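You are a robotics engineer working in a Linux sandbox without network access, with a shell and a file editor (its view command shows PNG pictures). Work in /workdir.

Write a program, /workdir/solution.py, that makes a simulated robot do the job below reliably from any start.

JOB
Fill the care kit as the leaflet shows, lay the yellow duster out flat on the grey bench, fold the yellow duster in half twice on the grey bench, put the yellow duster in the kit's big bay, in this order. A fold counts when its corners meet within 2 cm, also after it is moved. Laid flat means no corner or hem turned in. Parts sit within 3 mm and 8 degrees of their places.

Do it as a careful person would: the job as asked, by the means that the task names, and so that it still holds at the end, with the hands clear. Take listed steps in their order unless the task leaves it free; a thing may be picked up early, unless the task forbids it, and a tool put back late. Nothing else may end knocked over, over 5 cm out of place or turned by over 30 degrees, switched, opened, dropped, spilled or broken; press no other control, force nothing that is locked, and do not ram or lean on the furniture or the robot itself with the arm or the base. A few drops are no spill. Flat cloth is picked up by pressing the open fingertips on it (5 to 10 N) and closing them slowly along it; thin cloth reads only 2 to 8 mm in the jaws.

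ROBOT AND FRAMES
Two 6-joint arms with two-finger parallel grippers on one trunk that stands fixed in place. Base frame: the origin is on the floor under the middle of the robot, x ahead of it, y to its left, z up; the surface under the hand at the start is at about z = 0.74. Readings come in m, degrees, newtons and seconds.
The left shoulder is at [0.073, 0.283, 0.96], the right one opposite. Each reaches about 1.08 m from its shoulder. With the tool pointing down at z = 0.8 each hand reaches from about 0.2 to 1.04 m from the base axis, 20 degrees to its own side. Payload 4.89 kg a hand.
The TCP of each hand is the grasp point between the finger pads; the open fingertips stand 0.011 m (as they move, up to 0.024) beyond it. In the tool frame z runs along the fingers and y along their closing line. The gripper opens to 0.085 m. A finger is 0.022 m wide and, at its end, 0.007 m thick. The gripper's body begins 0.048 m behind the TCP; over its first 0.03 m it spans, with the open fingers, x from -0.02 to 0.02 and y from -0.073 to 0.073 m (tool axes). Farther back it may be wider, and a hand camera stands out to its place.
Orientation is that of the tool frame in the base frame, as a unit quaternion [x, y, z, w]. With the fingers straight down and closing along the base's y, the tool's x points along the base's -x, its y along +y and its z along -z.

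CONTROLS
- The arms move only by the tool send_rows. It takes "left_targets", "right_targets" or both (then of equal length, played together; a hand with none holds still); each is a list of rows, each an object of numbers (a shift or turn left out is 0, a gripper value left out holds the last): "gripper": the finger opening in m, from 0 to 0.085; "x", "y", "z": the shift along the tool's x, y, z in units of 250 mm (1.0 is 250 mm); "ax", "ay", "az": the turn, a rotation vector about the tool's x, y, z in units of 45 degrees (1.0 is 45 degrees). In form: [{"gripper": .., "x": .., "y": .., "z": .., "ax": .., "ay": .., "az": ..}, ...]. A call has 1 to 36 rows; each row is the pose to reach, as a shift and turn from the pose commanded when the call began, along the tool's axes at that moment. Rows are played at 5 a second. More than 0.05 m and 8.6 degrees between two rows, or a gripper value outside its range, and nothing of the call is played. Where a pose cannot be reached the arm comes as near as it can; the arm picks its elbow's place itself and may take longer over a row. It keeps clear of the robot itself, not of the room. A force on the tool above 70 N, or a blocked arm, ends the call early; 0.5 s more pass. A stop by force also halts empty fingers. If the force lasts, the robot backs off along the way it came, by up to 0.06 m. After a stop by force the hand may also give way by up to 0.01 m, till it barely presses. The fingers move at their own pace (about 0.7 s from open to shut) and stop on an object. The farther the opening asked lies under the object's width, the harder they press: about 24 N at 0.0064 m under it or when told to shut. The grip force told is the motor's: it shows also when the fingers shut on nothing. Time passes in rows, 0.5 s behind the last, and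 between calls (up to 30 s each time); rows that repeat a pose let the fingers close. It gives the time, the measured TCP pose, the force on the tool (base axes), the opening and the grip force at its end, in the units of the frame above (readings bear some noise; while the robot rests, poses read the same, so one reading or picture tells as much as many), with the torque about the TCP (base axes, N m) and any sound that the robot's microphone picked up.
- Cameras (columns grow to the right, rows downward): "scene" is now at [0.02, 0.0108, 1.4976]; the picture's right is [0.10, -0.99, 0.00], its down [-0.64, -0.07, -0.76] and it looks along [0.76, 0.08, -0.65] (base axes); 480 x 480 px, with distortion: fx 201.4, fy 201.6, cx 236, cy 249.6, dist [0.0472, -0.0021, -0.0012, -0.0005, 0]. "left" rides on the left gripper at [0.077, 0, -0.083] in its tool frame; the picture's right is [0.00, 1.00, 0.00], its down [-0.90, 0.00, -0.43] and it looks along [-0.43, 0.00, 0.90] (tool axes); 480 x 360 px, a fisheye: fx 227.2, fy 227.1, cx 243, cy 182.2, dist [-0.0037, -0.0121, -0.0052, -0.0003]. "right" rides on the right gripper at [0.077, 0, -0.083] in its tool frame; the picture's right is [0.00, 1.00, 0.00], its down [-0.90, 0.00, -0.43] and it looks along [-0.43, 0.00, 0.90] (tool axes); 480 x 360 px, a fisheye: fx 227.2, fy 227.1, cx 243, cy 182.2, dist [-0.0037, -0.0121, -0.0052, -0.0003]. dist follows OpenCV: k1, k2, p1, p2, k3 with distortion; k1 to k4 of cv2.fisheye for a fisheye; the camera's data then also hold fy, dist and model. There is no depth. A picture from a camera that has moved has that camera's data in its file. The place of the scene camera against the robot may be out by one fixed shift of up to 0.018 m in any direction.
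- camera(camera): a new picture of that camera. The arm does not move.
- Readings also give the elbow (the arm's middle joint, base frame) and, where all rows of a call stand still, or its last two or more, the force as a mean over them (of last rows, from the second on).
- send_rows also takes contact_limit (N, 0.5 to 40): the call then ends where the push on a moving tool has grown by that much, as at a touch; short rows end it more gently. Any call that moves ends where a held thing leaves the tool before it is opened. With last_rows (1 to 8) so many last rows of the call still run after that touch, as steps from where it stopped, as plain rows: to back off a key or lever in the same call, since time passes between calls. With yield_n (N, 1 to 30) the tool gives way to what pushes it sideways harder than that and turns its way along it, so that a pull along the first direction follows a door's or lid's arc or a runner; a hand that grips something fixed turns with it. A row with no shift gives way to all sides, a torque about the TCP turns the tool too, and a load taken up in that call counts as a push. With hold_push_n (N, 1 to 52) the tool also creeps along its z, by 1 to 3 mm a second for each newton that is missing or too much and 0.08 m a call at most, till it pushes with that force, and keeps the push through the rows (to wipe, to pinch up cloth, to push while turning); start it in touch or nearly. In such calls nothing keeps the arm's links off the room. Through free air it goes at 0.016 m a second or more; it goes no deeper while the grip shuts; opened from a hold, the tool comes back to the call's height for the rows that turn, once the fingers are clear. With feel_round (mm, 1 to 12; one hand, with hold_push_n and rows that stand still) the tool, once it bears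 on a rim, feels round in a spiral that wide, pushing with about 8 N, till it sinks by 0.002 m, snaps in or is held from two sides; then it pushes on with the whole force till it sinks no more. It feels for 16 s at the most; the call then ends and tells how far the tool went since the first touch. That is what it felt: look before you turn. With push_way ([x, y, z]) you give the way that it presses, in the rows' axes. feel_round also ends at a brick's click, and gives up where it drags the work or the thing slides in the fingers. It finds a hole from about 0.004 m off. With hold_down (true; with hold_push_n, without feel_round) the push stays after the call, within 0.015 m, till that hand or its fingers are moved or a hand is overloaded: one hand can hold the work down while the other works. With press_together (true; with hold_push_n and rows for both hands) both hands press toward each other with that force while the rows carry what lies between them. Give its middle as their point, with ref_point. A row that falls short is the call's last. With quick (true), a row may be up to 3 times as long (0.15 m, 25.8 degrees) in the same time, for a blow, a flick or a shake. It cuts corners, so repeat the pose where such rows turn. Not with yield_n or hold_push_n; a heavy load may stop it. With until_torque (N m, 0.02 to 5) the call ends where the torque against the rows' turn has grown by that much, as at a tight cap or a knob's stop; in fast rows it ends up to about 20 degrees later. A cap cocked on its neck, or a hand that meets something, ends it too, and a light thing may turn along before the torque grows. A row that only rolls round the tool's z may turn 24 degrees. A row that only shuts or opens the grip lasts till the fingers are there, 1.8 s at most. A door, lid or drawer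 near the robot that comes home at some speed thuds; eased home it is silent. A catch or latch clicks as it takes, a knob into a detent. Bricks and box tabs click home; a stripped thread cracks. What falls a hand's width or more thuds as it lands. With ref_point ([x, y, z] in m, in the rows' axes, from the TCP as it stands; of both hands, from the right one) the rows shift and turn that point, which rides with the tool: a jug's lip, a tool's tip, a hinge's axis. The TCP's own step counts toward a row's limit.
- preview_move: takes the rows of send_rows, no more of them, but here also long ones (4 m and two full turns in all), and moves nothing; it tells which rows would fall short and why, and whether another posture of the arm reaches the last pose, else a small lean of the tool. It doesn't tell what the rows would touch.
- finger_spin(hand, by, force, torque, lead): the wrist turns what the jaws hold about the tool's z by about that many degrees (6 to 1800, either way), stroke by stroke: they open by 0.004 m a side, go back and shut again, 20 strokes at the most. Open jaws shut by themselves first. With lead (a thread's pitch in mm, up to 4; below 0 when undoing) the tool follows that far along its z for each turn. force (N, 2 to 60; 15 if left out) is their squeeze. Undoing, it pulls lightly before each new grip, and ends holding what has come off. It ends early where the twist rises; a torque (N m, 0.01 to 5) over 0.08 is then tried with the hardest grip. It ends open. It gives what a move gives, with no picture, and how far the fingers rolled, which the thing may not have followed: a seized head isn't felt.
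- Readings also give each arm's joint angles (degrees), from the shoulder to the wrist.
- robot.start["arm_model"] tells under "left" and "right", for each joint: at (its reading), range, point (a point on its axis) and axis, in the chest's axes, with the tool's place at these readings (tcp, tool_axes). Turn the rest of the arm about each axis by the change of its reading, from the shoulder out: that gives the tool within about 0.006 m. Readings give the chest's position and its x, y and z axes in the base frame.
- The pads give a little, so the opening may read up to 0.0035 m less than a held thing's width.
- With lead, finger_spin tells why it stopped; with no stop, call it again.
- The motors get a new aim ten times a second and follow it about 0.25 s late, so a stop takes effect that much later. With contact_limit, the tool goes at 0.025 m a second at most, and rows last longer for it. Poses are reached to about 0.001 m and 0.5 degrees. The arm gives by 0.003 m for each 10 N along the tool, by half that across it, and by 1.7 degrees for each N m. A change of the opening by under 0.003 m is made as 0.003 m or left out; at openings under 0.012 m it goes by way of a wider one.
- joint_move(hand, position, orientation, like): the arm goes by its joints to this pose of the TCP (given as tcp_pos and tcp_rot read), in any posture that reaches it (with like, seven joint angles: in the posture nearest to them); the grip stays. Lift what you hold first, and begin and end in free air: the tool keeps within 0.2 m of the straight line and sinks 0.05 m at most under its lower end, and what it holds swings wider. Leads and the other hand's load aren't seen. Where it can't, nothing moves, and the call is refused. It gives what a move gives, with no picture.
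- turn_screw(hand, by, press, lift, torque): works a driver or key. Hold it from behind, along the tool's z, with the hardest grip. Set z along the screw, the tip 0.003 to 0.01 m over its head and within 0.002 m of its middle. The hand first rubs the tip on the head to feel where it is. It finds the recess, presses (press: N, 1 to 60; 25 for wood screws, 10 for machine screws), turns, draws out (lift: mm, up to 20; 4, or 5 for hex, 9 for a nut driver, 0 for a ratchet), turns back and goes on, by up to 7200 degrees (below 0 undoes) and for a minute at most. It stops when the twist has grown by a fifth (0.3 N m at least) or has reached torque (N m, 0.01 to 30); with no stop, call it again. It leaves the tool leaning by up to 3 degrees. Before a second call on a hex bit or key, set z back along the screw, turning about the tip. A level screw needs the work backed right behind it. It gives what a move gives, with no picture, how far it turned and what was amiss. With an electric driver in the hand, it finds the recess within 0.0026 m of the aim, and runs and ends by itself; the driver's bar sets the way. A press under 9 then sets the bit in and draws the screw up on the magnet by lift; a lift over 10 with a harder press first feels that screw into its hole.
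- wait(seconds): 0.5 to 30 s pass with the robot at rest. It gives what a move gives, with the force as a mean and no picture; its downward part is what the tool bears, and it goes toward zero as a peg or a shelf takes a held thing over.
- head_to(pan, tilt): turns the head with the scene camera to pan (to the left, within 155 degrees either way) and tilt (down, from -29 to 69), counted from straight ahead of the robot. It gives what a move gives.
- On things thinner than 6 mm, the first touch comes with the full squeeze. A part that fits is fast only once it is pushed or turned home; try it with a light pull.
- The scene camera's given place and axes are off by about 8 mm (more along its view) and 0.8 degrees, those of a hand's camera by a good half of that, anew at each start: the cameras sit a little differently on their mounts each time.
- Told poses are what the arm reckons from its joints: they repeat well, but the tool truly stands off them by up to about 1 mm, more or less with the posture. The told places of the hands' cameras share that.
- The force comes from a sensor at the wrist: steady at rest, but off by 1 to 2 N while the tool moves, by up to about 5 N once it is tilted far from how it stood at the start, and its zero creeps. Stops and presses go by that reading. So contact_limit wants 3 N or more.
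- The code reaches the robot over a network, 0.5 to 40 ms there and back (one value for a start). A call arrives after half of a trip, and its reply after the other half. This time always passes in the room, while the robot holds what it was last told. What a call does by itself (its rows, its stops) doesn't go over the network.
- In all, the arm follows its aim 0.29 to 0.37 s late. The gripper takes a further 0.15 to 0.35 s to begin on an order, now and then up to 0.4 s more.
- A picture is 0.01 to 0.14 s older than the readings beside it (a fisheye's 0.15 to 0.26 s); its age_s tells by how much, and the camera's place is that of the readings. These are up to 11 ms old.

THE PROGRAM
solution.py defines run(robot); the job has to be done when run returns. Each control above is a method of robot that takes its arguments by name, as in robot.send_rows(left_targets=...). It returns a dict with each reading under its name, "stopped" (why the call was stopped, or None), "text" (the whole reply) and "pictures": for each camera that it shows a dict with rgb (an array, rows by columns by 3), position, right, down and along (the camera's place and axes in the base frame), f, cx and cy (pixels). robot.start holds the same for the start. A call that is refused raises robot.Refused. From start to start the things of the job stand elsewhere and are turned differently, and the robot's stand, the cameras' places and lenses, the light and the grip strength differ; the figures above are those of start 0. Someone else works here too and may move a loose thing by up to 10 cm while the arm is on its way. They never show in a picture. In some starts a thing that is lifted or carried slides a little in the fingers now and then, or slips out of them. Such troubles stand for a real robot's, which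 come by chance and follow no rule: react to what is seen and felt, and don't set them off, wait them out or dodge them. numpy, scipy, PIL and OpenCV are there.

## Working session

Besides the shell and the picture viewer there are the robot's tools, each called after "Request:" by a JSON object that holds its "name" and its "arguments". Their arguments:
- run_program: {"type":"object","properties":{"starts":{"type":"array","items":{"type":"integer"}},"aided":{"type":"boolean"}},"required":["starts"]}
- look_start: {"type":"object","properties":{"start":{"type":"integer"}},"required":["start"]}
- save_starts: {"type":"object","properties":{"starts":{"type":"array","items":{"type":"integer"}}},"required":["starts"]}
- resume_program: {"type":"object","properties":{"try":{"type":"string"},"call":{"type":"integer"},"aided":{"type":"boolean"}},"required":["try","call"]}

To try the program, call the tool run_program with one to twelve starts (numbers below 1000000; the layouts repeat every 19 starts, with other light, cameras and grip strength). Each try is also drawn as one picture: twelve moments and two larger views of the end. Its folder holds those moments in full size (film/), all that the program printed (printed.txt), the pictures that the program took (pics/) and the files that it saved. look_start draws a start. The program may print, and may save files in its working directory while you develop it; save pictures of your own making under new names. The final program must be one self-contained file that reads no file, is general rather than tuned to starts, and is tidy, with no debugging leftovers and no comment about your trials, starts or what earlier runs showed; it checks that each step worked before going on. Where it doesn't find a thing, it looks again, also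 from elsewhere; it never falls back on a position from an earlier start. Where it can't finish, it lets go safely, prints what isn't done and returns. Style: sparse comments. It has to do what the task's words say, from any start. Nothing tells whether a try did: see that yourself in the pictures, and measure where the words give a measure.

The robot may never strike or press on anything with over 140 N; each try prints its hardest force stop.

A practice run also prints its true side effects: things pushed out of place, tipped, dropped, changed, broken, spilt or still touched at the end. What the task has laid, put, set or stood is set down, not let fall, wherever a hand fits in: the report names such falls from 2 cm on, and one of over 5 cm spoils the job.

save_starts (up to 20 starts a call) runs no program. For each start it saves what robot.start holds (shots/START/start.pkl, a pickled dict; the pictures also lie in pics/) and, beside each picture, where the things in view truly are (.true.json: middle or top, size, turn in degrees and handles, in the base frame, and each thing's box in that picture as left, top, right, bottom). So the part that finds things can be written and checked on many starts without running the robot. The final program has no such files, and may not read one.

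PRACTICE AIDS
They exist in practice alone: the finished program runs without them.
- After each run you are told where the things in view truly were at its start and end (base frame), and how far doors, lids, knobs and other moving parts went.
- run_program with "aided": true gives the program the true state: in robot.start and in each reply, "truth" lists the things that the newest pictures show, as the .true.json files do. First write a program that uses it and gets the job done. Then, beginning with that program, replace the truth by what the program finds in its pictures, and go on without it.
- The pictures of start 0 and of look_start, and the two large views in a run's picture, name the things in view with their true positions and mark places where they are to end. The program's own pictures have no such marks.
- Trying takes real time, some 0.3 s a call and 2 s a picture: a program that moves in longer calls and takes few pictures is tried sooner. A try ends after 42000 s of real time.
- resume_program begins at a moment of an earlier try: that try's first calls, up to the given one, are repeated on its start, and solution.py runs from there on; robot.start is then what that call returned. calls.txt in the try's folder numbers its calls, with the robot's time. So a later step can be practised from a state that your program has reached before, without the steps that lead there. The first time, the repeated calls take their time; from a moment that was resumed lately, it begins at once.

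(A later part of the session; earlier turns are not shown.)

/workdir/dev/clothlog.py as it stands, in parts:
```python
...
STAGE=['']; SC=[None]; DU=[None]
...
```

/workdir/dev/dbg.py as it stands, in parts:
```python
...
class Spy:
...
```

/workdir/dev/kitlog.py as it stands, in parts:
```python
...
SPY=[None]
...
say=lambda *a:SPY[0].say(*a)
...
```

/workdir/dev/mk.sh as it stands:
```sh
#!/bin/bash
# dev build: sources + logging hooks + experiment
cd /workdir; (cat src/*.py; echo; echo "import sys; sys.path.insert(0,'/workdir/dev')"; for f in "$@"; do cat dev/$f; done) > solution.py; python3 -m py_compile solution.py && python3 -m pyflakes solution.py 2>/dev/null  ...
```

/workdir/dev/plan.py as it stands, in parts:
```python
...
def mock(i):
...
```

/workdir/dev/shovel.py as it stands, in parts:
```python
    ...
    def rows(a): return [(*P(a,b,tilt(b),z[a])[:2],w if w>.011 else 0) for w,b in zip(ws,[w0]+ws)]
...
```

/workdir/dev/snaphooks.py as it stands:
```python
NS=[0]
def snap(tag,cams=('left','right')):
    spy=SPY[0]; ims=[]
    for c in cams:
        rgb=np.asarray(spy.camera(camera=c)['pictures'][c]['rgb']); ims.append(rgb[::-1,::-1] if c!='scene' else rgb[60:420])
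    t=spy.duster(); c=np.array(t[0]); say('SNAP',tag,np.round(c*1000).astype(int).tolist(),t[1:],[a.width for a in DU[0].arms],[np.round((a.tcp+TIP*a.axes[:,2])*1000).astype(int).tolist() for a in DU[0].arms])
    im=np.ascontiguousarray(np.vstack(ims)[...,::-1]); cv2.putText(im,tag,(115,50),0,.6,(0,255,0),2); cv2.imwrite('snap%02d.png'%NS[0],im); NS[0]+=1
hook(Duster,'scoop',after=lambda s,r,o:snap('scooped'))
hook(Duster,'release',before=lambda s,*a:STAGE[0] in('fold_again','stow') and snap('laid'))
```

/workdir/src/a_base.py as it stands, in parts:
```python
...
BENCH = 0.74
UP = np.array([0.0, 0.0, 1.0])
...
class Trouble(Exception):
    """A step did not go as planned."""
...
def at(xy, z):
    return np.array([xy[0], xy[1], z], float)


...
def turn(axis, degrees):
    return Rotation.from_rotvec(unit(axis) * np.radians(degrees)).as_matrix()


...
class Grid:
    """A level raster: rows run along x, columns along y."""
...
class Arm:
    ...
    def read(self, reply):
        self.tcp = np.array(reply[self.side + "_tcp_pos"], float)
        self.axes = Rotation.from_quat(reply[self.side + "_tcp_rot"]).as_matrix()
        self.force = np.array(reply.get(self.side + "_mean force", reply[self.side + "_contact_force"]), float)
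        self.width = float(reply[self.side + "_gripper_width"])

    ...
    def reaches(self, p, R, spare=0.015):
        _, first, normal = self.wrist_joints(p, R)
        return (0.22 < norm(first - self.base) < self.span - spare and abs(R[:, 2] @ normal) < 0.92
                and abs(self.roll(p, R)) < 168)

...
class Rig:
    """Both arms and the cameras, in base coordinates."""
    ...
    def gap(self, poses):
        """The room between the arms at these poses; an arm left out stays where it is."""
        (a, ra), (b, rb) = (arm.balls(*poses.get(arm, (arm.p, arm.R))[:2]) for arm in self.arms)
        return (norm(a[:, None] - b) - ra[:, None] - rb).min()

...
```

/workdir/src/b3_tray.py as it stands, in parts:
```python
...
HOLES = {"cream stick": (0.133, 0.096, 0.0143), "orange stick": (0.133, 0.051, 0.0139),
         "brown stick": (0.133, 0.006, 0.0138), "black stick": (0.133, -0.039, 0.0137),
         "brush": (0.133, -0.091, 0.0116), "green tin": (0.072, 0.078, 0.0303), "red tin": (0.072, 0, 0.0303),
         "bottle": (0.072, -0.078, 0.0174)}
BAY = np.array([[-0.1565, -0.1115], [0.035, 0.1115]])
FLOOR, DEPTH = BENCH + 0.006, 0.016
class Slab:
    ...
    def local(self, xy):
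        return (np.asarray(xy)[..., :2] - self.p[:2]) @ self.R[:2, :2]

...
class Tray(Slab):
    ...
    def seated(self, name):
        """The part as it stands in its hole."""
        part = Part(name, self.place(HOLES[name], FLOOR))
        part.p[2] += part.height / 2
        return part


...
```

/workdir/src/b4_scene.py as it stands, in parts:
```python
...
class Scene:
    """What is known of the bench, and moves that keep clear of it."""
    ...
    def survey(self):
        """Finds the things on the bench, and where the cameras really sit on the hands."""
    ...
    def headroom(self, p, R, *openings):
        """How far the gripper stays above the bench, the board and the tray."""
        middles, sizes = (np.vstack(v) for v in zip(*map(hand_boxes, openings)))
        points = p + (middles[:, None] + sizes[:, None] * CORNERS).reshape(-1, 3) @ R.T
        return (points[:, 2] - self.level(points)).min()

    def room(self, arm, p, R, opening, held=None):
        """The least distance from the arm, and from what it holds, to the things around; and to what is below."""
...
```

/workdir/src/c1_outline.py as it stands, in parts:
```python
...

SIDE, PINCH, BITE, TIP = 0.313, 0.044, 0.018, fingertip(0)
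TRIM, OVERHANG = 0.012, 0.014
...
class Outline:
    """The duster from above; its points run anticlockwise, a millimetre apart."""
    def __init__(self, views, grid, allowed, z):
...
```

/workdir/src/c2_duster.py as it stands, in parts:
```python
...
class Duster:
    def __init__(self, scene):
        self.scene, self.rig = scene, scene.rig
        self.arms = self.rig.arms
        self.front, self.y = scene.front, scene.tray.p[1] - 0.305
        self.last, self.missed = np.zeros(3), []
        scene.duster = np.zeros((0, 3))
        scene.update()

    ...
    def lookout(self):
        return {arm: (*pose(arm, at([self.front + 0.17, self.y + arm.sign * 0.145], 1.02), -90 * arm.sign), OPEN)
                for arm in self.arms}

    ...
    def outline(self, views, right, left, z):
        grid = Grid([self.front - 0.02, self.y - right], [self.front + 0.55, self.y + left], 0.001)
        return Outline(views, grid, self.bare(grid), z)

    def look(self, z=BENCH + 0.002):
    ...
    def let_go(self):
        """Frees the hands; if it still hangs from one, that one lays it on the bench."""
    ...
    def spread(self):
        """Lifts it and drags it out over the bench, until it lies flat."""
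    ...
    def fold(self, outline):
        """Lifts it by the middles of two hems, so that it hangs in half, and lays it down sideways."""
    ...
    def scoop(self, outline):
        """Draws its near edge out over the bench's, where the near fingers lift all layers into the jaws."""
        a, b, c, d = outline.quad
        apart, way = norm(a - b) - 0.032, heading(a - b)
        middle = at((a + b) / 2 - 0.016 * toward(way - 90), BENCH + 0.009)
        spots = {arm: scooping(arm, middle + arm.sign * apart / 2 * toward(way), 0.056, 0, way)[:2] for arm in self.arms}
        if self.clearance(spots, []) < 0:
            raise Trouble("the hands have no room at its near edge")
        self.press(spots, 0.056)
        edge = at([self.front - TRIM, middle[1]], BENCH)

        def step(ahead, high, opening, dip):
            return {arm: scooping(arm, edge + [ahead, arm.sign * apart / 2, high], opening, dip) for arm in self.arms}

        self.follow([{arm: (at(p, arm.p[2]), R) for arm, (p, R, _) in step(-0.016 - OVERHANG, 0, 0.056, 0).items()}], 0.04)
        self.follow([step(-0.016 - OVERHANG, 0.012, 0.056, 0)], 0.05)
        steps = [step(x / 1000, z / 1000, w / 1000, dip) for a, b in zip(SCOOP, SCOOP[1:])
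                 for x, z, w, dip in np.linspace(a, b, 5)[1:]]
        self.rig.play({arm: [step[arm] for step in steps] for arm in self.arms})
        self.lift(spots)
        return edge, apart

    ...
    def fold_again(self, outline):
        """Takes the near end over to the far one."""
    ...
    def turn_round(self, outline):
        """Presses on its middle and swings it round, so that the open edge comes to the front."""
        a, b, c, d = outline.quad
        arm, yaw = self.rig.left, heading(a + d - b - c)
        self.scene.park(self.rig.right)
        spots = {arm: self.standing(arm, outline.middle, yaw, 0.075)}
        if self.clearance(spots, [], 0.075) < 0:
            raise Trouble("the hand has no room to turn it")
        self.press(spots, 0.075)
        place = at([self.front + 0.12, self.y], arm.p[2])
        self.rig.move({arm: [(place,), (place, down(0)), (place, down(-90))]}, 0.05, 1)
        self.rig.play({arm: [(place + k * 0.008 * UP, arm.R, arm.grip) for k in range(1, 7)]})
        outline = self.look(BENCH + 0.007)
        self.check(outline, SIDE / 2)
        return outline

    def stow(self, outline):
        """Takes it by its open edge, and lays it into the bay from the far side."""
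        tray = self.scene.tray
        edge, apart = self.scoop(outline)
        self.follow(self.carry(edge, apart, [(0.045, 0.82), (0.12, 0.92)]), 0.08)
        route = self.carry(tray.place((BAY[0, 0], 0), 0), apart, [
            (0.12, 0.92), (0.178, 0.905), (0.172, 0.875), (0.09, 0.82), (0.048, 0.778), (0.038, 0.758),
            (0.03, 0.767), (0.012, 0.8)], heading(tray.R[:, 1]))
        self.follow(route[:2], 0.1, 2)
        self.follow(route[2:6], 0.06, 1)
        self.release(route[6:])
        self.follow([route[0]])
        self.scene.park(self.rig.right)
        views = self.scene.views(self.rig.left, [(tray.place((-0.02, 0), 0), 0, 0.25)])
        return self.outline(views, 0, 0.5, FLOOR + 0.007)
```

Request:
{"name": "resume_program", "arguments": {"try": "036_start34", "call": 109, "aided": true}}

```text
start 34: the program ran to its end; ended at 418 s after 60 calls; force stops 0; side effects: none; picture: runs/052_start34/film.png
truly, at the start (base frame, m): green wax tin middle [0.665, -0.286, 0.766], turned 21.0 degrees; red wax tin middle [0.477, -0.132, 0.766], turned -179.0 degrees; oil bottle middle [0.82, -0.216, 0.757], turned 90.0 degrees; cream filler stick middle [0.5, -0.277, 0.783], turned -90.0 degrees; orange filler stick middle [0.52, -0.223, 0.783], turned -90.0 degrees; brown filler stick middle [0.605, -0.153, 0.783], turned -90.0 degrees; black filler stick middle [0.595, -0.215, 0.783], turned -90.0 degrees; round wax brush middle [0.745, -0.151, 0.788], turned -141.0 degrees; yellow duster middle [0.579, 0.161, 0.761], its own corners [[0.636, 0.185, 0.741], [0.66, 0.102, 0.741], [0.574, 0.181, 0.803], [0.603, 0.251, 0.741]], 20% lying open; grey bench top [0.745, 0.11, 0.74], turned -90.0 degrees; kit's big bay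 top [0.544, 0.435, 0.746], turned -90.0 degrees; care kit tray middle [0.605, 0.435, 0.751], turned -90.0 degrees; polish parts board middle [0.605, -0.215, 0.744], turned -90.0 degrees
truly, at the end (base frame, m): green wax tin middle [0.665, -0.286, 0.766], turned 21.0 degrees; red wax tin middle [0.477, -0.132, 0.766], turned -179.0 degrees; oil bottle middle [0.82, -0.216, 0.757], turned 90.0 degrees; cream filler stick middle [0.5, -0.277, 0.783], turned -90.0 degrees; orange filler stick middle [0.52, -0.223, 0.783], turned -90.0 degrees; brown filler stick middle [0.605, -0.153, 0.783], turned -90.0 degrees; black filler stick middle [0.595, -0.215, 0.783], turned -90.0 degrees; round wax brush middle [0.745, -0.151, 0.788], turned -141.0 degrees; yellow duster middle [0.533, 0.433, 0.75], its own corners [[0.454, 0.362, 0.754], [0.466, 0.359, 0.747], [0.466, 0.357, 0.749], [0.452, 0.359, 0.749]], 24% lying open; grey bench top [0.745, 0.11, 0.74], turned -90.0 degrees; kit's big bay top [0.544, 0.435, 0.746], turned -90.0 degrees; care kit tray middle [0.605, 0.435, 0.751], turned -90.0 degrees
```

```bash
cd /workdir; cut -c1-230 runs/052_start34/log.txt
```

```text
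[3 294s 4r] LOOK fold area 0.51 open 0.51 whole 1 sides [161.4, 314.0, 158.8, 317.2] flaw [6.2, 9.0] true [316.0, 5.7, 311.0, 9.1, 312.1, 315.0] top 0.756 
      CORNERS [[420, 101, 741], [736, 105, 741], [732, 109, 741], [421, 110, 742]] quad [[420, 113], [422, -48], [736, -43], [737, 116]]
[6 302s 25r]   pinch z [0.7611 0.7607] [0.0568, 0.0568] [[0.1, 0.8, 5.9], [0.7, -0.9, 6.1]]
[13 315s 93r] SNAP scooped [[392, 101, 774], [690, 101, 741], [685, 104, 741], [391, 108, 778]] (0.49, 0.778) [0.0024, 0.0024] [[400, 97, 758], [399, -32, 757]]
[16 319s 121r] LOOK fold_again area 0.12 open 0.3 whole 0 sides [154.5, 75.2, 148.2, 74.5] flaw [3.7, 3.3] true [203.2, 5.8, 201.3, 8.1, 199.4, 205.1] top 0.874 
      CORNERS [[533, 101, 870], [690, 101, 741], [685, 104, 741], [534, 108, 874]] quad [[615, 109], [615, -46], [690, -46], [689, 102]]
[19 323s 154r] SNAP laid [[671, 97, 769], [690, 100, 741], [685, 104, 749], [671, 103, 772]] (0.25, 0.773) [0.0027, 0.0024] [[671, 93, 751], [671, -37, 750]]
[19 323s 154r]   release apart 0.129 [0.0027, 0.0024]
[25 332s 186r] LOOK fold_again area 0.26 open 0.27 whole 1 sides [164.8, 159.8, 162.2, 156.6] flaw [3.1, 4.1] true [9.4, 5.8, 15.0, 11.0, 11.2, 11.6] top 0.763 
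      CORNERS [[695, 98, 749], [691, 101, 741], [687, 104, 744], [702, 104, 743]] quad [[544, 111], [542, -53], [701, -56], [701, 107]]
[30 349s 218r]   pinch z [0.7576] [0.0763] [[-1.3, 1.0, 6.3]]
   [34] send_rows: stopped in row 4 (left hand): the held thing left the tool; the commanded pose is now the measured one
[34 360s 292r]   SHORT stopped in row 4 (left hand): the held thing left the tool; the commanded pose is now the measured one [('left', array([0.5244, 0.1297, 0.7831]), array([0.525 , 0.1296, 0.8045]), -72, np.float64(0.0))] gap 0
[37 366s 299r] LOOK turn_round area 0.26 open 0.27 whole 1 sides [164.2, 158.6, 164.8, 158.7] flaw [4.0, 7.5] true [9.0, 5.4, 16.1, 10.4, 12.3, 12.4] top 0.763 
      CORNERS [[455, 57, 747], [461, 54, 741], [465, 51, 743], [449, 51, 741]] quad [[444, 211], [451, 47], [609, 49], [602, 214]]
[40 375s 328r]   pinch z [0.7617 0.7629] [0.0571, 0.0571] [[0.5, 0.8, 5.5], [0.9, -1.0, 6.3]]
[47 388s 422r] SNAP scooped [[390, 60, 782], [394, 55, 767], [395, 52, 768], [387, 55, 784]] (0.24, 0.784) [0.0041, 0.0041] [[400, 195, 757], [400, 62, 757]]
[52 401s 535r] SNAP laid [[488, 366, 785], [485, 362, 770], [486, 359, 770], [486, 362, 787]] (0.21, 0.787) [0.0041, 0.0041] [[486, 502, 760], [487, 369, 759]]
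[52 401s 535r]   release apart 0.132 [0.0041, 0.0041]
[60 418s 568r] LOOK stow area 0.26 open 0.24 whole 1 sides [158.3, 160.1, 161.3, 158.1] flaw [2.0, 3.5] true [14.2, 2.8, 14.1, 6.2, 13.9, 14.1] top 0.767 
      CORNERS [[454, 362, 754], [466, 359, 747], [466, 357, 749], [452, 359, 749]] quad [[452, 515], [452, 357], [613, 355], [610, 516]]
```

View /workdir/runs/052_start34/film.png

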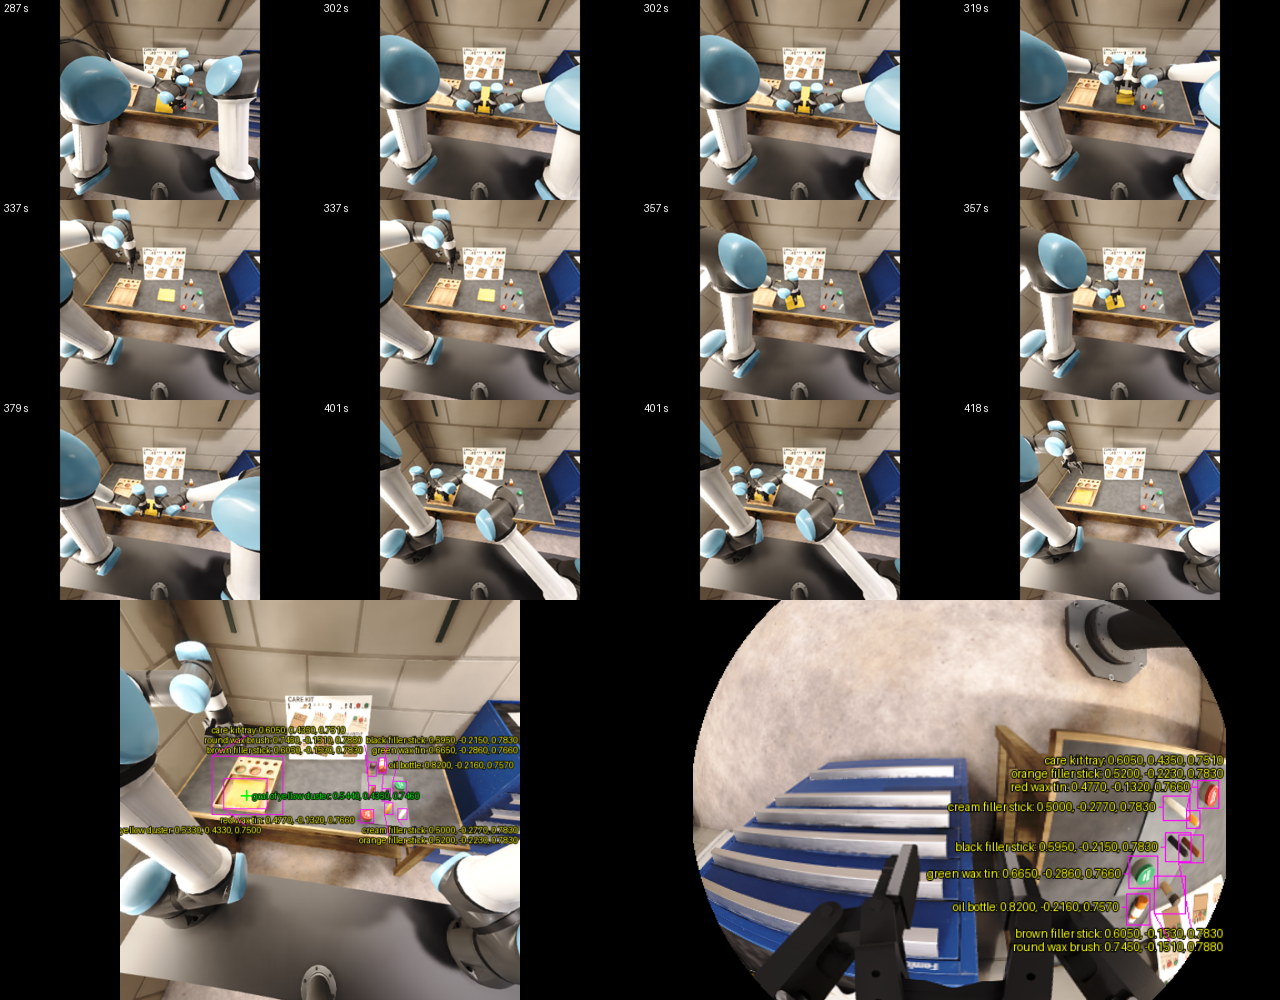

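```bash
cd /workdir; cat dev/cplan.py; cat src/b3_tray.py | sed -n 1,123p; ls shots | head -50 | tr '\n' ' '
```

```text
from plan import *
# offline check of the cloth routes with ideal outlines
def rect(sc,x0,x1,y0,y1,yaw=0):
    g=Grid([sc.front-.02,sc.end-1.1],[sc.front+.5,sc.end-.3],.001); c=np.array([x0+x1,y0+y1])/2
    m=(abs((g.xy-c)@turn(UP,yaw)[:2,:2])<np.array([x1-x0,y1-y0])/2).all(-1)
    g.mosaic=lambda *a:(m*1.,np.ones(m.shape)); return Outline([],g,np.ones(m.shape,bool),.742)
if __name__=='__main__':
  for i in map(int,sys.argv[1:]):
    import io,contextlib
    with contextlib.redirect_stdout(io.StringIO()): sc=mock(i)
    Kit(sc); sc.parts={n:sc.tray.seated(n) for n in HOLES}; d=Duster(sc); f=sc.front; out=[]
    def home():
        for a,(p,R,g) in d.lookout().items(): a.p,a.R=p,R
    log=[]; cl=Duster.clearance
    d.clearance=lambda *a:log.append(cl(d,*a)) or log[-1]
    def stop(spots,*a): raise StopIteration(spots)
    d.gather=stop
    y=np.clip(0,d.y-.09,d.y+.09)
    for nm,o in (('fold',rect(sc,f+.02,f+.333,d.y-.157,d.y+.157)),('fold_again',rect(sc,f+.02,f+.333,y-.078,y+.078)),('stow',rect(sc,f+.02,f+.177,y-.078,y+.078))):
        home(); log.clear()
        try: getattr(d,nm)(o)
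        except StopIteration as e: out.append('%s %.3f %s'%(nm,max(log),[ang(R) for p,R in e.value.values()]))
        except Trouble: out.append('%s FAIL %.3f'%(nm,max(log)))
    res=''
    for yaw in (0,30,60):
        o=rect(sc,f+.03,f+.33,d.y-.15,d.y+.15,yaw); opts=o.pairs(np.zeros(3))
        for op in [op for op in opts if op[2]]:
            home(); o.pairs=lambda *a:[op]
            r=d.choose_drag(o); res+='(%d)'%heading(-op[1]) if not r else 'A' if r[-1] else 'T'
        res+=' '
    print(i,*out,res)


# ---------------------------------------------------------------- the tray, the board and the bench

# The leaflet's order; each place from the tray's middle, and the radius of the ring or rim around it.
HOLES = {"cream stick": (0.133, 0.096, 0.0143), "orange stick": (0.133, 0.051, 0.0139),
         "brown stick": (0.133, 0.006, 0.0138), "black stick": (0.133, -0.039, 0.0137),
         "brush": (0.133, -0.091, 0.0116), "green tin": (0.072, 0.078, 0.0303), "red tin": (0.072, 0, 0.0303),
         "bottle": (0.072, -0.078, 0.0174)}
BAY = np.array([[-0.1565, -0.1115], [0.035, 0.1115]])
FLOOR, DEPTH = BENCH + 0.006, 0.016


class Slab:
    """A rectangular thing on the bench; p is the middle of its outline, which lies at the level top."""
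    yaws = range(-90, 90, 3)

    def __init__(self, xy, yaw):
        self.p, self.R = at(xy, self.top), turn(UP, yaw)
        self.points, self.tangents = self.outline(0.008)

    @classmethod
    def outline(cls, spacing):
        return rectangle(-cls.half, cls.half, spacing)

    def prior(self):
        return self.p, self.R, np.diag(np.array([0.02, 0.02, 1e-5, 1e-5, 1e-5, 0.1]) ** -2)

    def edges(self, eye):
        return self.p + self.points @ self.R.T, self.tangents @ self.R.T

    def hides(self, points, eye):
        share = np.maximum(self.top - points[:, 2:], 0) / (eye[2] - points[:, 2:])
        return (points[:, 2] < self.top - 0.001) & self.solid(points + share * (eye - points))

    def local(self, xy):
        return (np.asarray(xy)[..., :2] - self.p[:2]) @ self.R[:2, :2]

    def place(self, xy, z):
        return at(self.p + self.R @ at(xy, 0), z)

    def outside(self, xy):
        """How far these places are from it, seen from above."""
        return norm(np.maximum(abs(self.local(xy)) - self.half, 0))

    def solid(self, points):
        return self.outside(points) == 0

    @classmethod
    def find(cls, views, grid, others=()):
        """The best match in these views, by the step from dark to light across its outline."""
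        slopes = 0
        for view in views:
            uv = view.project(grid.points(cls.top))
            image = cv2.GaussianBlur(pick(view.tint, uv)[..., 0], (0, 0), 1)
            slopes = slopes + np.clip(np.gradient(image), -0.03, 0.03) * (pick(view.clear, uv) > 0.99)
        span, options = int(norm(cls.half) / grid.cell) + 1, []
        for yaw in cls.yaws:
            points, tangents = (v @ turn(UP, yaw).T for v in cls.outline(grid.cell))
            kernels = np.zeros((2, 2 * span + 1, 2 * span + 1), np.float32)
            i, j = np.round(points[:, :2] / grid.cell + span).astype(int).T
            kernels[:, i, j] = np.cross(UP, tangents)[:, :2].T
            score = sum(cv2.filter2D(s, -1, k, borderType=cv2.BORDER_CONSTANT) for s, k in zip(slopes, kernels))
            options += [(score.max(), cls(xy, yaw)) for xy in grid.peaks(score, 1, 0)]
        found = [slab for _, slab in sorted(options, key=lambda option: -option[0])[:2]]
        for slab in found:
            fit([slab], views, others)
        return max(found, key=lambda slab: slab.sharp, default=None)


class Board(Slab):
    top, half = BENCH + 0.008, np.array([0.15, 0.105])


class Leaflet(Slab):
    """It stands like a tent, and is found by the foot of its face."""
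    top, half, yaws = BENCH, np.array([0.097, 0.21]), range(-39, 40, 2)

    @classmethod
    def outline(cls, spacing):
        points, tangents = super().outline(spacing)
        foot = points[:, 0] < 0.001 - cls.half[0]
        return points[foot], tangents[foot]

    def screens(self, xy):
        """Whether these places lie under it or behind it, where its pictures would seem to be."""
        x, y = np.moveaxis(self.local(xy), -1, 0)
        return (x > 0.004 - self.half[0]) & (abs(y) < self.half[1] + 0.01 + 0.3 * (x + self.half[0]))

    def skin(self):
        x, y = np.meshgrid(np.linspace(-1, 1, 31), np.linspace(-1, 1, 25))
        return self.p + np.dstack([x * self.half[0], y * self.half[1], 0.268 * (1 - abs(x))]).reshape(-1, 3) @ self.R.T


class Tray(Slab):
    top, half, yaws = FLOOR + DEPTH, np.array([0.165, 0.12]), range(-180, 180, 3)

    def __init__(self, xy, yaw):
        super().__init__(xy, yaw)
        lines = [(self.points, self.tangents), rectangle(*BAY)]
        lines += [([x, y, 0] + r * ring(r, 0.002), np.cross(UP, ring(r, 0.002))) for x, y, r in HOLES.values()]
        self.points, self.tangents = (np.vstack(v) for v in zip(*lines))

    def solid(self, points):
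        xy = self.local(points)
        return super().solid(points) & ~((xy > BAY[0]) & (xy < BAY[1])).all(-1)

    def seated(self, name):
        """The part as it stands in its hole."""
        part = Part(name, self.place(HOLES[name], FLOOR))
        part.p[2] += part.height / 2
        return part


def bench_edges(views, tray):
    """The x of the bench's front edge and the y of its left end, where the wooden trim meets the grey top."""
    grid = Grid([0.25, -0.6], [1.0, 1.0], 0.002)
    tint, seen = grid.mosaic(views, [view.tint[..., 2] for view in views])
    valid = cv2.erode(np.uint8((seen > 0) & (tray.outside(grid.xy) > 0.02)), np.ones((7, 7)))
    along_x, along_y = np.gradient(cv2.GaussianBlur(tint.clip(0, 0.3), (0, 0), 1)) * valid
    front = along_x.sum(1).argmin()
    end = (along_y[front:].sum(0) * (grid.xy[0, :, 1] > tray.p[1])).argmax()
    return grid.place((front, end)) + [-0.003, 0.003]
0 1 10 11 12 13 14 15 16 17 18 2 3 4 5 6 7 8 9 
```

```bash
cd /workdir/dev; cat plan.py | head -40; cat > cplan2.py <<'E'
from plan import *
import plan,io,contextlib
def rect(sc,x0,x1,y0,y1,yaw=0):
    g=Grid([sc.front-.02,-.5],[sc.front+.5,.5],.001); c=np.array([x0+x1,y0+y1])/2
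    m=(abs((g.xy-c)@turn(UP,yaw)[:2,:2])<np.array([x1-x0,y1-y0])/2).all(-1)
    g.mosaic=lambda *a:(m*1.,np.ones(m.shape)); return Outline([],g,np.ones(m.shape,bool),.742)
for i in map(int,sys.argv[1:]):
    with contextlib.redirect_stdout(io.StringIO()): sc=mock(i)
    sc.parts={n:sc.tray.seated(n) for n in HOLES}; d=Duster(sc); f=sc.front; rig=sc.rig; S={}
    def play(rows,**o):
        for k in range(len(next(iter(rows.values())))):
            for a,r in rows.items():
                a.p,a.R,a.grip=r[k]; a.tcp,a.axes=a.p,a.R; a.width=.003; a.force=np.array([0,0,10.])
                S['reach']=S.get('reach','')+(a.side[0] if not a.reaches(a.p,a.R,.002) else '')
                S['room']=min(S.get('room',1),sc.room(a,a.p,a.R,a.grip)[0])
                if a.p[0]>f+.02: S['head']=min(S.get('head',1),sc.headroom(a.p,a.R,a.grip))
                S['lean'+a.side[0]]=max(S.get('lean'+a.side[0],0),np.degrees(np.arccos(min(1,-a.R[2,2])))*(a.p[0]>f+.06)*(a.p[2]<.81))
            S['gap']=min(S.get('gap',1),rig.gap({}))
    rig.play=play; rig.look=lambda a:None; sc.views=lambda *a:[]; d.check=lambda *a:None
    nxt=[]; d.outline=lambda *a:nxt[0]
    for a,(p,R,g) in d.lookout().items(): a.p,a.R=p,R
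    out=[]; ys=[]
    rel=d.release
    def release(sweep=None): ys.append((rig.left.p[1]+rig.right.p[1])/2); rel(sweep)
    d.release=release
    def stage(nm,o,n):
        nxt[:]=[n]; S.clear()
        try: getattr(d,nm)(o); t=''
        except Trouble as e: t='FAIL '+str(e)
        out.append('  %-10s %s %s'%(nm,{k:(round(float(v),3) if k!='reach' else v[:9]) for k,v in S.items()},t))
    stage('fold',rect(sc,f+.02,f+.333,d.y-.157,d.y+.157),None)
    y=ys[0]-.07*np.sign(ys[0]-d.y+.02-1e-3+.03) if 0 else np.clip(0,d.y-.06,d.y+.09)
    G=d.fold_again.__func__.__globals__; O=G['Outline']
    def far(v,grid,*a):
        G['Outline']=O; c=grid.low[1]+.13; r=rect(sc,f+.2,f+.287,c-.078,c+.078); return r
    o=rect(sc,f+.02,f+.333,y-.078,y+.078); n=rect(sc,f+.13,f+.287,y-.078,y+.078); m=rect(sc,f+.04,f+.2,d.y-.078,d.y+.078)
    G['Outline']=far; stage('fold_again',o,n); G['Outline']=O
    stage('turn_round',n,m); d.look()
    stage('stow',m,None)
    print(i,'front %.3f y %.2f'%(f,d.y),*out,sep='\n')
E
python3 cplan2.py 0 5 6 7 12 15 16 17 2>&1 | tail -50
```

```text
from off import *
import time
class Mock:
    def __init__(s,i): s.start=pickle.load(open(f'/workdir/shots/{i}/start.pkl','rb')); s.t=0
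def mock(i):
    rig=Rig(Mock(i)); T=truth(i); sc=Scene(rig); rig.t=0; rig.mingap=1
    def play(rows,**o):
        for arm,r in rows.items():
            for p,R,g in r:
                if not arm.reaches(p,R,0.002): print('   !! unreachable',arm.side,p,round(arm.roll(p,R))); break
            arm.p,arm.R,arm.grip=r[-1]; arm.tcp,arm.axes=arm.p,arm.R; arm.width=rig.kit.held.width if g==0 and rig.kit.held else g; arm.force=np.zeros(3)
        rig.mingap=min(rig.mingap,rig.gap({}))
        rig.t+=len(r)/5+.5
    rig.play=play; rig.look=lambda arm:None; rig.settle=lambda *a:None
    b=T['grey bench']; b=b.get('top') or b.get('centre'); sc.front=b[0]-.34; sc.end=b[1]+.64; rig.left.parked=at([.42,min(.5,sc.end-.2)],1.02),down()
    sc.tray=Tray([b[0]-.14,b[1]+.325],0)
    t=T.get('polish parts board') or dict(centre=[b[0]-.15,b[1]-.32],yaw=-90); sc.board=Board(t['centre'],t['yaw']+90)
    t=T.get('care kit leaflet') or dict(centre=[b[0]+.16,b[1]+.03],yaw=-90); sc.leaflet=Leaflet(t['centre'],t['yaw']+90)
    for k,n in enumerate(SHAPES):
        if N[k] not in T: print('no truth',n); continue
        t=T[N[k]]; ax=UP
        if t['tilt']>80: ax=toward(180 if i==12 else 30)
        elif t['tilt']>2: ax=turn([1,1,0],t['tilt'])@UP
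        sc.parts[n]=Part(n,t['centre'],ax)
    c=T['yellow duster']['centre']; g=Grid(np.array(c)-.09,np.array(c)+.09,.01); sc.duster=np.vstack([g.points(z).reshape(-1,3) for z in(.77,.81)]); sc.update()
    return sc
Part.settle=lambda s,*a,**k:setattr(s,'mark',1) or 1
Part.shows=lambda s,*a:True
Part.likeness=lambda s,*a,**k:[1]
Kit.follow_tray=lambda s,*a:0
def lower(s,depth,speed=0):
    arm=s.held.arm; z=s.carried().rims()[:,2].min(); floor=FLOOR if s.scene.tray.outside(s.carried().p)==0 else s.scene.level(s.carried().p)
    s.rig.go(arm,arm.p-min(depth,z-floor)*UP); return depth>z-floor
Kit.lower=lower
def ang(R): return 'y%.0f l%.0f'%(wrap(heading(R[:,1])-90),np.degrees(np.arccos(min(1,-R[2,2]))))
def hook(cls,name,before):
    f=getattr(cls,name)
    def g(self,*a,**k): before(self,*a,**k); return f(self,*a,**k)
    setattr(cls,name,g)
hook(Kit,'take',lambda s,g:print('  %s %s %s o%.0f w%.0f'%(g.part.name,g.arm.side[0],ang(g.R),g.opening*1000,g.worth*1000),end=' '))
0
front 0.505 y 0.13
  fold       {'reach': '', 'room': 0.068, 'head': 0.006, 'leanl': 0.0, 'leanr': 9.548, 'gap': 0.061} 
  fold_again {'reach': '', 'room': 0.072, 'head': 0.009, 'leanl': 0.0, 'leanr': 0.0, 'gap': 0.038} 
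  turn_round {'reach': '', 'room': 0.1, 'head': 0.009, 'leanr': 0.0, 'gap': 0.206, 'leanl': 0.0} 
  stow       {'reach': '', 'room': 0.059, 'head': 0.009, 'leanl': 0.0, 'leanr': 14.0, 'gap': 0.04} 
5
front 0.355 y 0.08
  fold       {'reach': '', 'room': 0.044, 'head': 0.005, 'leanl': 0.0, 'leanr': 0.0, 'gap': 0.084} 
  fold_again {'reach': '', 'room': 0.052, 'head': 0.009, 'leanl': 0.0, 'leanr': 0.0, 'gap': 0.039} 
  turn_round {'reach': '', 'room': 0.1, 'head': 0.009, 'leanr': 0.0, 'gap': 0.206, 'leanl': 0.0} 
  stow       {'reach': 'lllllllll', 'room': 0.061, 'head': 0.009, 'leanl': 0.0, 'leanr': 0.0, 'gap': 0.025} 
6
front 0.555 y -0.02
  fold       {'reach': '', 'room': 0.029, 'head': 0.005, 'leanl': 0.0, 'leanr': 18.0, 'gap': 0.055} 
  fold_again {'reach': '', 'room': 0.039, 'head': 0.009, 'leanl': 0.0, 'leanr': 0.0, 'gap': 0.039} 
  turn_round {'reach': '', 'room': 0.1, 'head': 0.009, 'leanr': 0.0, 'gap': 0.206, 'leanl': 0.0} 
  stow       {'reach': '', 'room': 0.029, 'head': 0.009, 'leanl': 0.0, 'leanr': 0.0, 'gap': 0.037} 
7
front 0.355 y -0.02
  fold       {'reach': '', 'room': 0.017, 'head': 0.006, 'leanl': 0.0, 'leanr': 0.0, 'gap': 0.083} 
  fold_again {'reach': '', 'room': 0.039, 'head': 0.009, 'leanl': 0.0, 'leanr': 0.0, 'gap': 0.039} 
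  turn_round {'reach': '', 'room': 0.1, 'head': 0.009, 'leanr': 0.0, 'gap': 0.206, 'leanl': 0.0} 
  stow       {'reach': '', 'room': 0.035, 'head': 0.009, 'leanl': 0.0, 'leanr': 0.0, 'gap': 0.036} 
12
front 0.555 y 0.13
  fold       {'reach': '', 'room': 0.065, 'head': 0.006, 'leanl': 10.0, 'leanr': 0.0, 'gap': 0.044} 
  fold_again {'reach': '', 'room': 0.072, 'head': 0.009, 'leanl': 0.0, 'leanr': 2.0, 'gap': 0.038} 
  turn_round {'reach': '', 'room': 0.1, 'head': 0.009, 'leanr': 0.0, 'gap': 0.206, 'leanl': 0.0} 
  stow       {'reach': '', 'room': 0.059, 'head': 0.005, 'leanl': 0.0, 'leanr': 23.598, 'gap': 0.04} 
15
front 0.405 y 0.13
  fold       {'reach': '', 'room': 0.036, 'head': 0.006, 'leanl': 0.0, 'leanr': 0.0, 'gap': 0.09} 
  fold_again {'reach': '', 'room': 0.089, 'head': 0.009, 'leanl': 0.0, 'leanr': 0.0, 'gap': 0.038} 
  turn_round {'reach': '', 'room': 0.1, 'head': 0.009, 'leanr': 0.0, 'gap': 0.206, 'leanl': 0.0} 
  stow       {'reach': 'lllllllll', 'room': 0.06, 'head': 0.009, 'leanl': 0.0, 'leanr': 2.0, 'gap': 0.023} 
16
front 0.405 y -0.07
  fold       {'reach': '', 'room': 0.017, 'head': 0.006, 'leanl': 0.0, 'leanr': 0.0, 'gap': 0.078} 
  fold_again {'reach': '', 'room': 0.014, 'head': 0.009, 'leanl': 0.0, 'leanr': 0.0, 'gap': 0.039} 
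  turn_round {'reach': '', 'room': 0.098, 'head': 0.009, 'leanr': 0.0, 'gap': 0.206, 'leanl': 0.0} 
  stow       {'reach': '', 'room': 0.02, 'head': 0.009, 'leanl': 0.0, 'leanr': 0.0, 'gap': 0.038} 
17
front 0.505 y -0.07
  fold       {'reach': '', 'room': 0.017, 'head': 0.006, 'leanl': 0.0, 'leanr': 0.0, 'gap': 0.061} 
  fold_again {'reach': '', 'room': 0.014, 'head': 0.009, 'leanl': 0.0, 'leanr': 0.0, 'gap': 0.039} 
  turn_round {'reach': '', 'room': 0.098, 'head': 0.009, 'leanr': 0.0, 'gap': 0.206, 'leanl': 0.0} 
  stow       {'reach': '', 'room': 0.02, 'head': 0.009, 'leanl': 0.0, 'leanr': 0.0, 'gap': 0.038} 
```

```bash
cd /workdir; python3 - <<'E'
s=open('src/c2_duster.py').read()
s=s.replace('''    def __init__(self, scene):
        self.scene, self.rig = scene, scene.rig
        self.arms = self.rig.arms
        self.front, self.y = scene.front, scene.tray.p[1] - 0.305
''','''    def __init__(self, scene):
        self.scene, self.rig = scene, scene.rig
        self.arms = self.rig.arms
        self.front, self.y = scene.front, scene.tray.p[1] - 0.305
        self.lane = np.clip(0, self.y - 0.07, self.y + 0.06)
''')
s=s.replace("edge = at([self.front - TRIM, middle[1]], BENCH)","edge = at([self.front - TRIM, self.lane], BENCH)")
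s=s.replace("place = at([self.front + 0.12, self.y], arm.p[2])","place = at([self.front + 0.12, self.lane], arm.p[2])")
s=s.replace("(0.12, 0.92), (0.178, 0.905), (0.172, 0.875), (0.09, 0.82), (0.048, 0.778), (0.038, 0.758),\n            (0.03, 0.767), (0.012, 0.8)]","(0.12, 0.92), (0.18, 0.905), (0.176, 0.875), (0.098, 0.82), (0.056, 0.778), (0.046, 0.758),\n            (0.038, 0.767), (0.02, 0.8)]")
s=s.replace('''        return self.outline(views, 0, 0.5, FLOOR + 0.007)
''','''        outline = self.outline(views, 0, 0.5, FLOOR + 0.007)
        self.check(outline, SIDE / 2)
        corners = tray.local(outline.quad)
        if (corners < BAY[0] - 0.004).any() or (corners > BAY[1] + 0.004).any():
            raise Trouble("it does not lie inside the bay")
''')
open('src/c2_duster.py','w').write(s)
s=open('src/c1_outline.py').read()
s=s.replace('0.313, 0.044, 0.018,','0.313, 0.044, 0.025,')
open('src/c1_outline.py','w').write(s)
E
cat > dev/exp14.py <<'E'
@quiet
def run(robot):
    spy=SPY[0]=Spy(robot); rig=Rig(spy); scene=Scene(rig); scene.survey()
    scene.parts={n:scene.tray.seated(n) for n in HOLES}
    d=Duster(scene); ck=d.check
    def check(*a):
        try: ck(*a)
        except Trouble as t: say('CHECK FAILS',t)
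    d.check=check
    for k in range(2):
        try: d.stow(d.turn_round(d.fold_again(d.fold(d.spread())))); say('ALL DONE'); break
        except Trouble as t:
            say('FAILED',t); d.let_go()
            if STAGE[0]=='spread': break
E
cd dev; python3 cplan2.py 5 7 12 15 16 2>&1 | grep -v "fold  "; ./mk.sh kitlog.py clothlog.py snaphooks.py exp14.py
```

```text
Traceback (most recent call last):
  File "/workdir/dev/cplan2.py", line 39, in <module>
    stage('stow',m,None)
    ~~~~~^^^^^^^^^^^^^^^
  File "/workdir/dev/cplan2.py", line 28, in stage
    try: getattr(d,nm)(o); t=''
         ~~~~~~~~~~~~~^^^
  File "<string>", line 1845, in stow
AttributeError: 'NoneType' object has no attribute 'quad'
```

```bash
cd /workdir/dev; sed -i "s/stage('stow',m,None)/stage('stow',m,m)/" cplan2.py; python3 cplan2.py 5 7 12 15 16 2>&1 | grep -v "fold  "; ./mk.sh kitlog.py clothlog.py snaphooks.py exp14.py
```

```text
5
front 0.355 y 0.08
  fold_again {'reach': '', 'room': 0.06, 'head': 0.009, 'leanl': 0.0, 'leanr': 0.0, 'gap': 0.039} 
  turn_round {'reach': '', 'room': 0.1, 'head': 0.009, 'leanr': 0.0, 'gap': 0.206, 'leanl': 0.0} 
  stow       {'reach': '', 'room': 0.058, 'head': 0.009, 'leanl': 0.0, 'leanr': 0.0, 'gap': 0.026} FAIL it does not lie inside the bay
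7
front 0.355 y -0.02
  fold_again {'reach': '', 'room': 0.039, 'head': 0.009, 'leanl': 0.0, 'leanr': 0.0, 'gap': 0.039} 
  turn_round {'reach': '', 'room': 0.1, 'head': 0.009, 'leanr': 0.0, 'gap': 0.206, 'leanl': 0.0} 
  stow       {'reach': '', 'room': 0.034, 'head': 0.009, 'leanl': 0.0, 'leanr': 0.0, 'gap': 0.036} FAIL it does not lie inside the bay
12
front 0.555 y 0.13
  fold_again {'reach': '', 'room': 0.079, 'head': 0.009, 'leanl': 0.0, 'leanr': 0.0, 'gap': 0.038} 
  turn_round {'reach': '', 'room': 0.1, 'head': 0.009, 'leanr': 0.0, 'gap': 0.206, 'leanl': 0.0} 
  stow       {'reach': '', 'room': 0.056, 'head': 0.004, 'leanl': 0.0, 'leanr': 25.598, 'gap': 0.04} FAIL it does not lie inside the bay
15
front 0.405 y 0.13
  fold_again {'reach': '', 'room': 0.097, 'head': 0.009, 'leanl': 0.0, 'leanr': 0.0, 'gap': 0.038} 
  turn_round {'reach': '', 'room': 0.1, 'head': 0.009, 'leanr': 0.0, 'gap': 0.206, 'leanl': 0.0} 
  stow       {'reach': '', 'room': 0.057, 'head': 0.009, 'leanl': 0.0, 'leanr': 2.0, 'gap': 0.024} FAIL it does not lie inside the bay
16
front 0.405 y -0.07
  fold_again {'reach': '', 'room': 0.014, 'head': 0.009, 'leanl': 0.0, 'leanr': 0.0, 'gap': 0.039} 
  turn_round {'reach': '', 'room': 0.098, 'head': 0.009, 'leanr': 0.0, 'gap': 0.206, 'leanl': 0.0} 
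  stow       {'reach': '', 'room': 0.02, 'head': 0.009, 'leanl': 0.0, 'leanr': 0.0, 'gap': 0.038} FAIL it does not lie inside the bay
```

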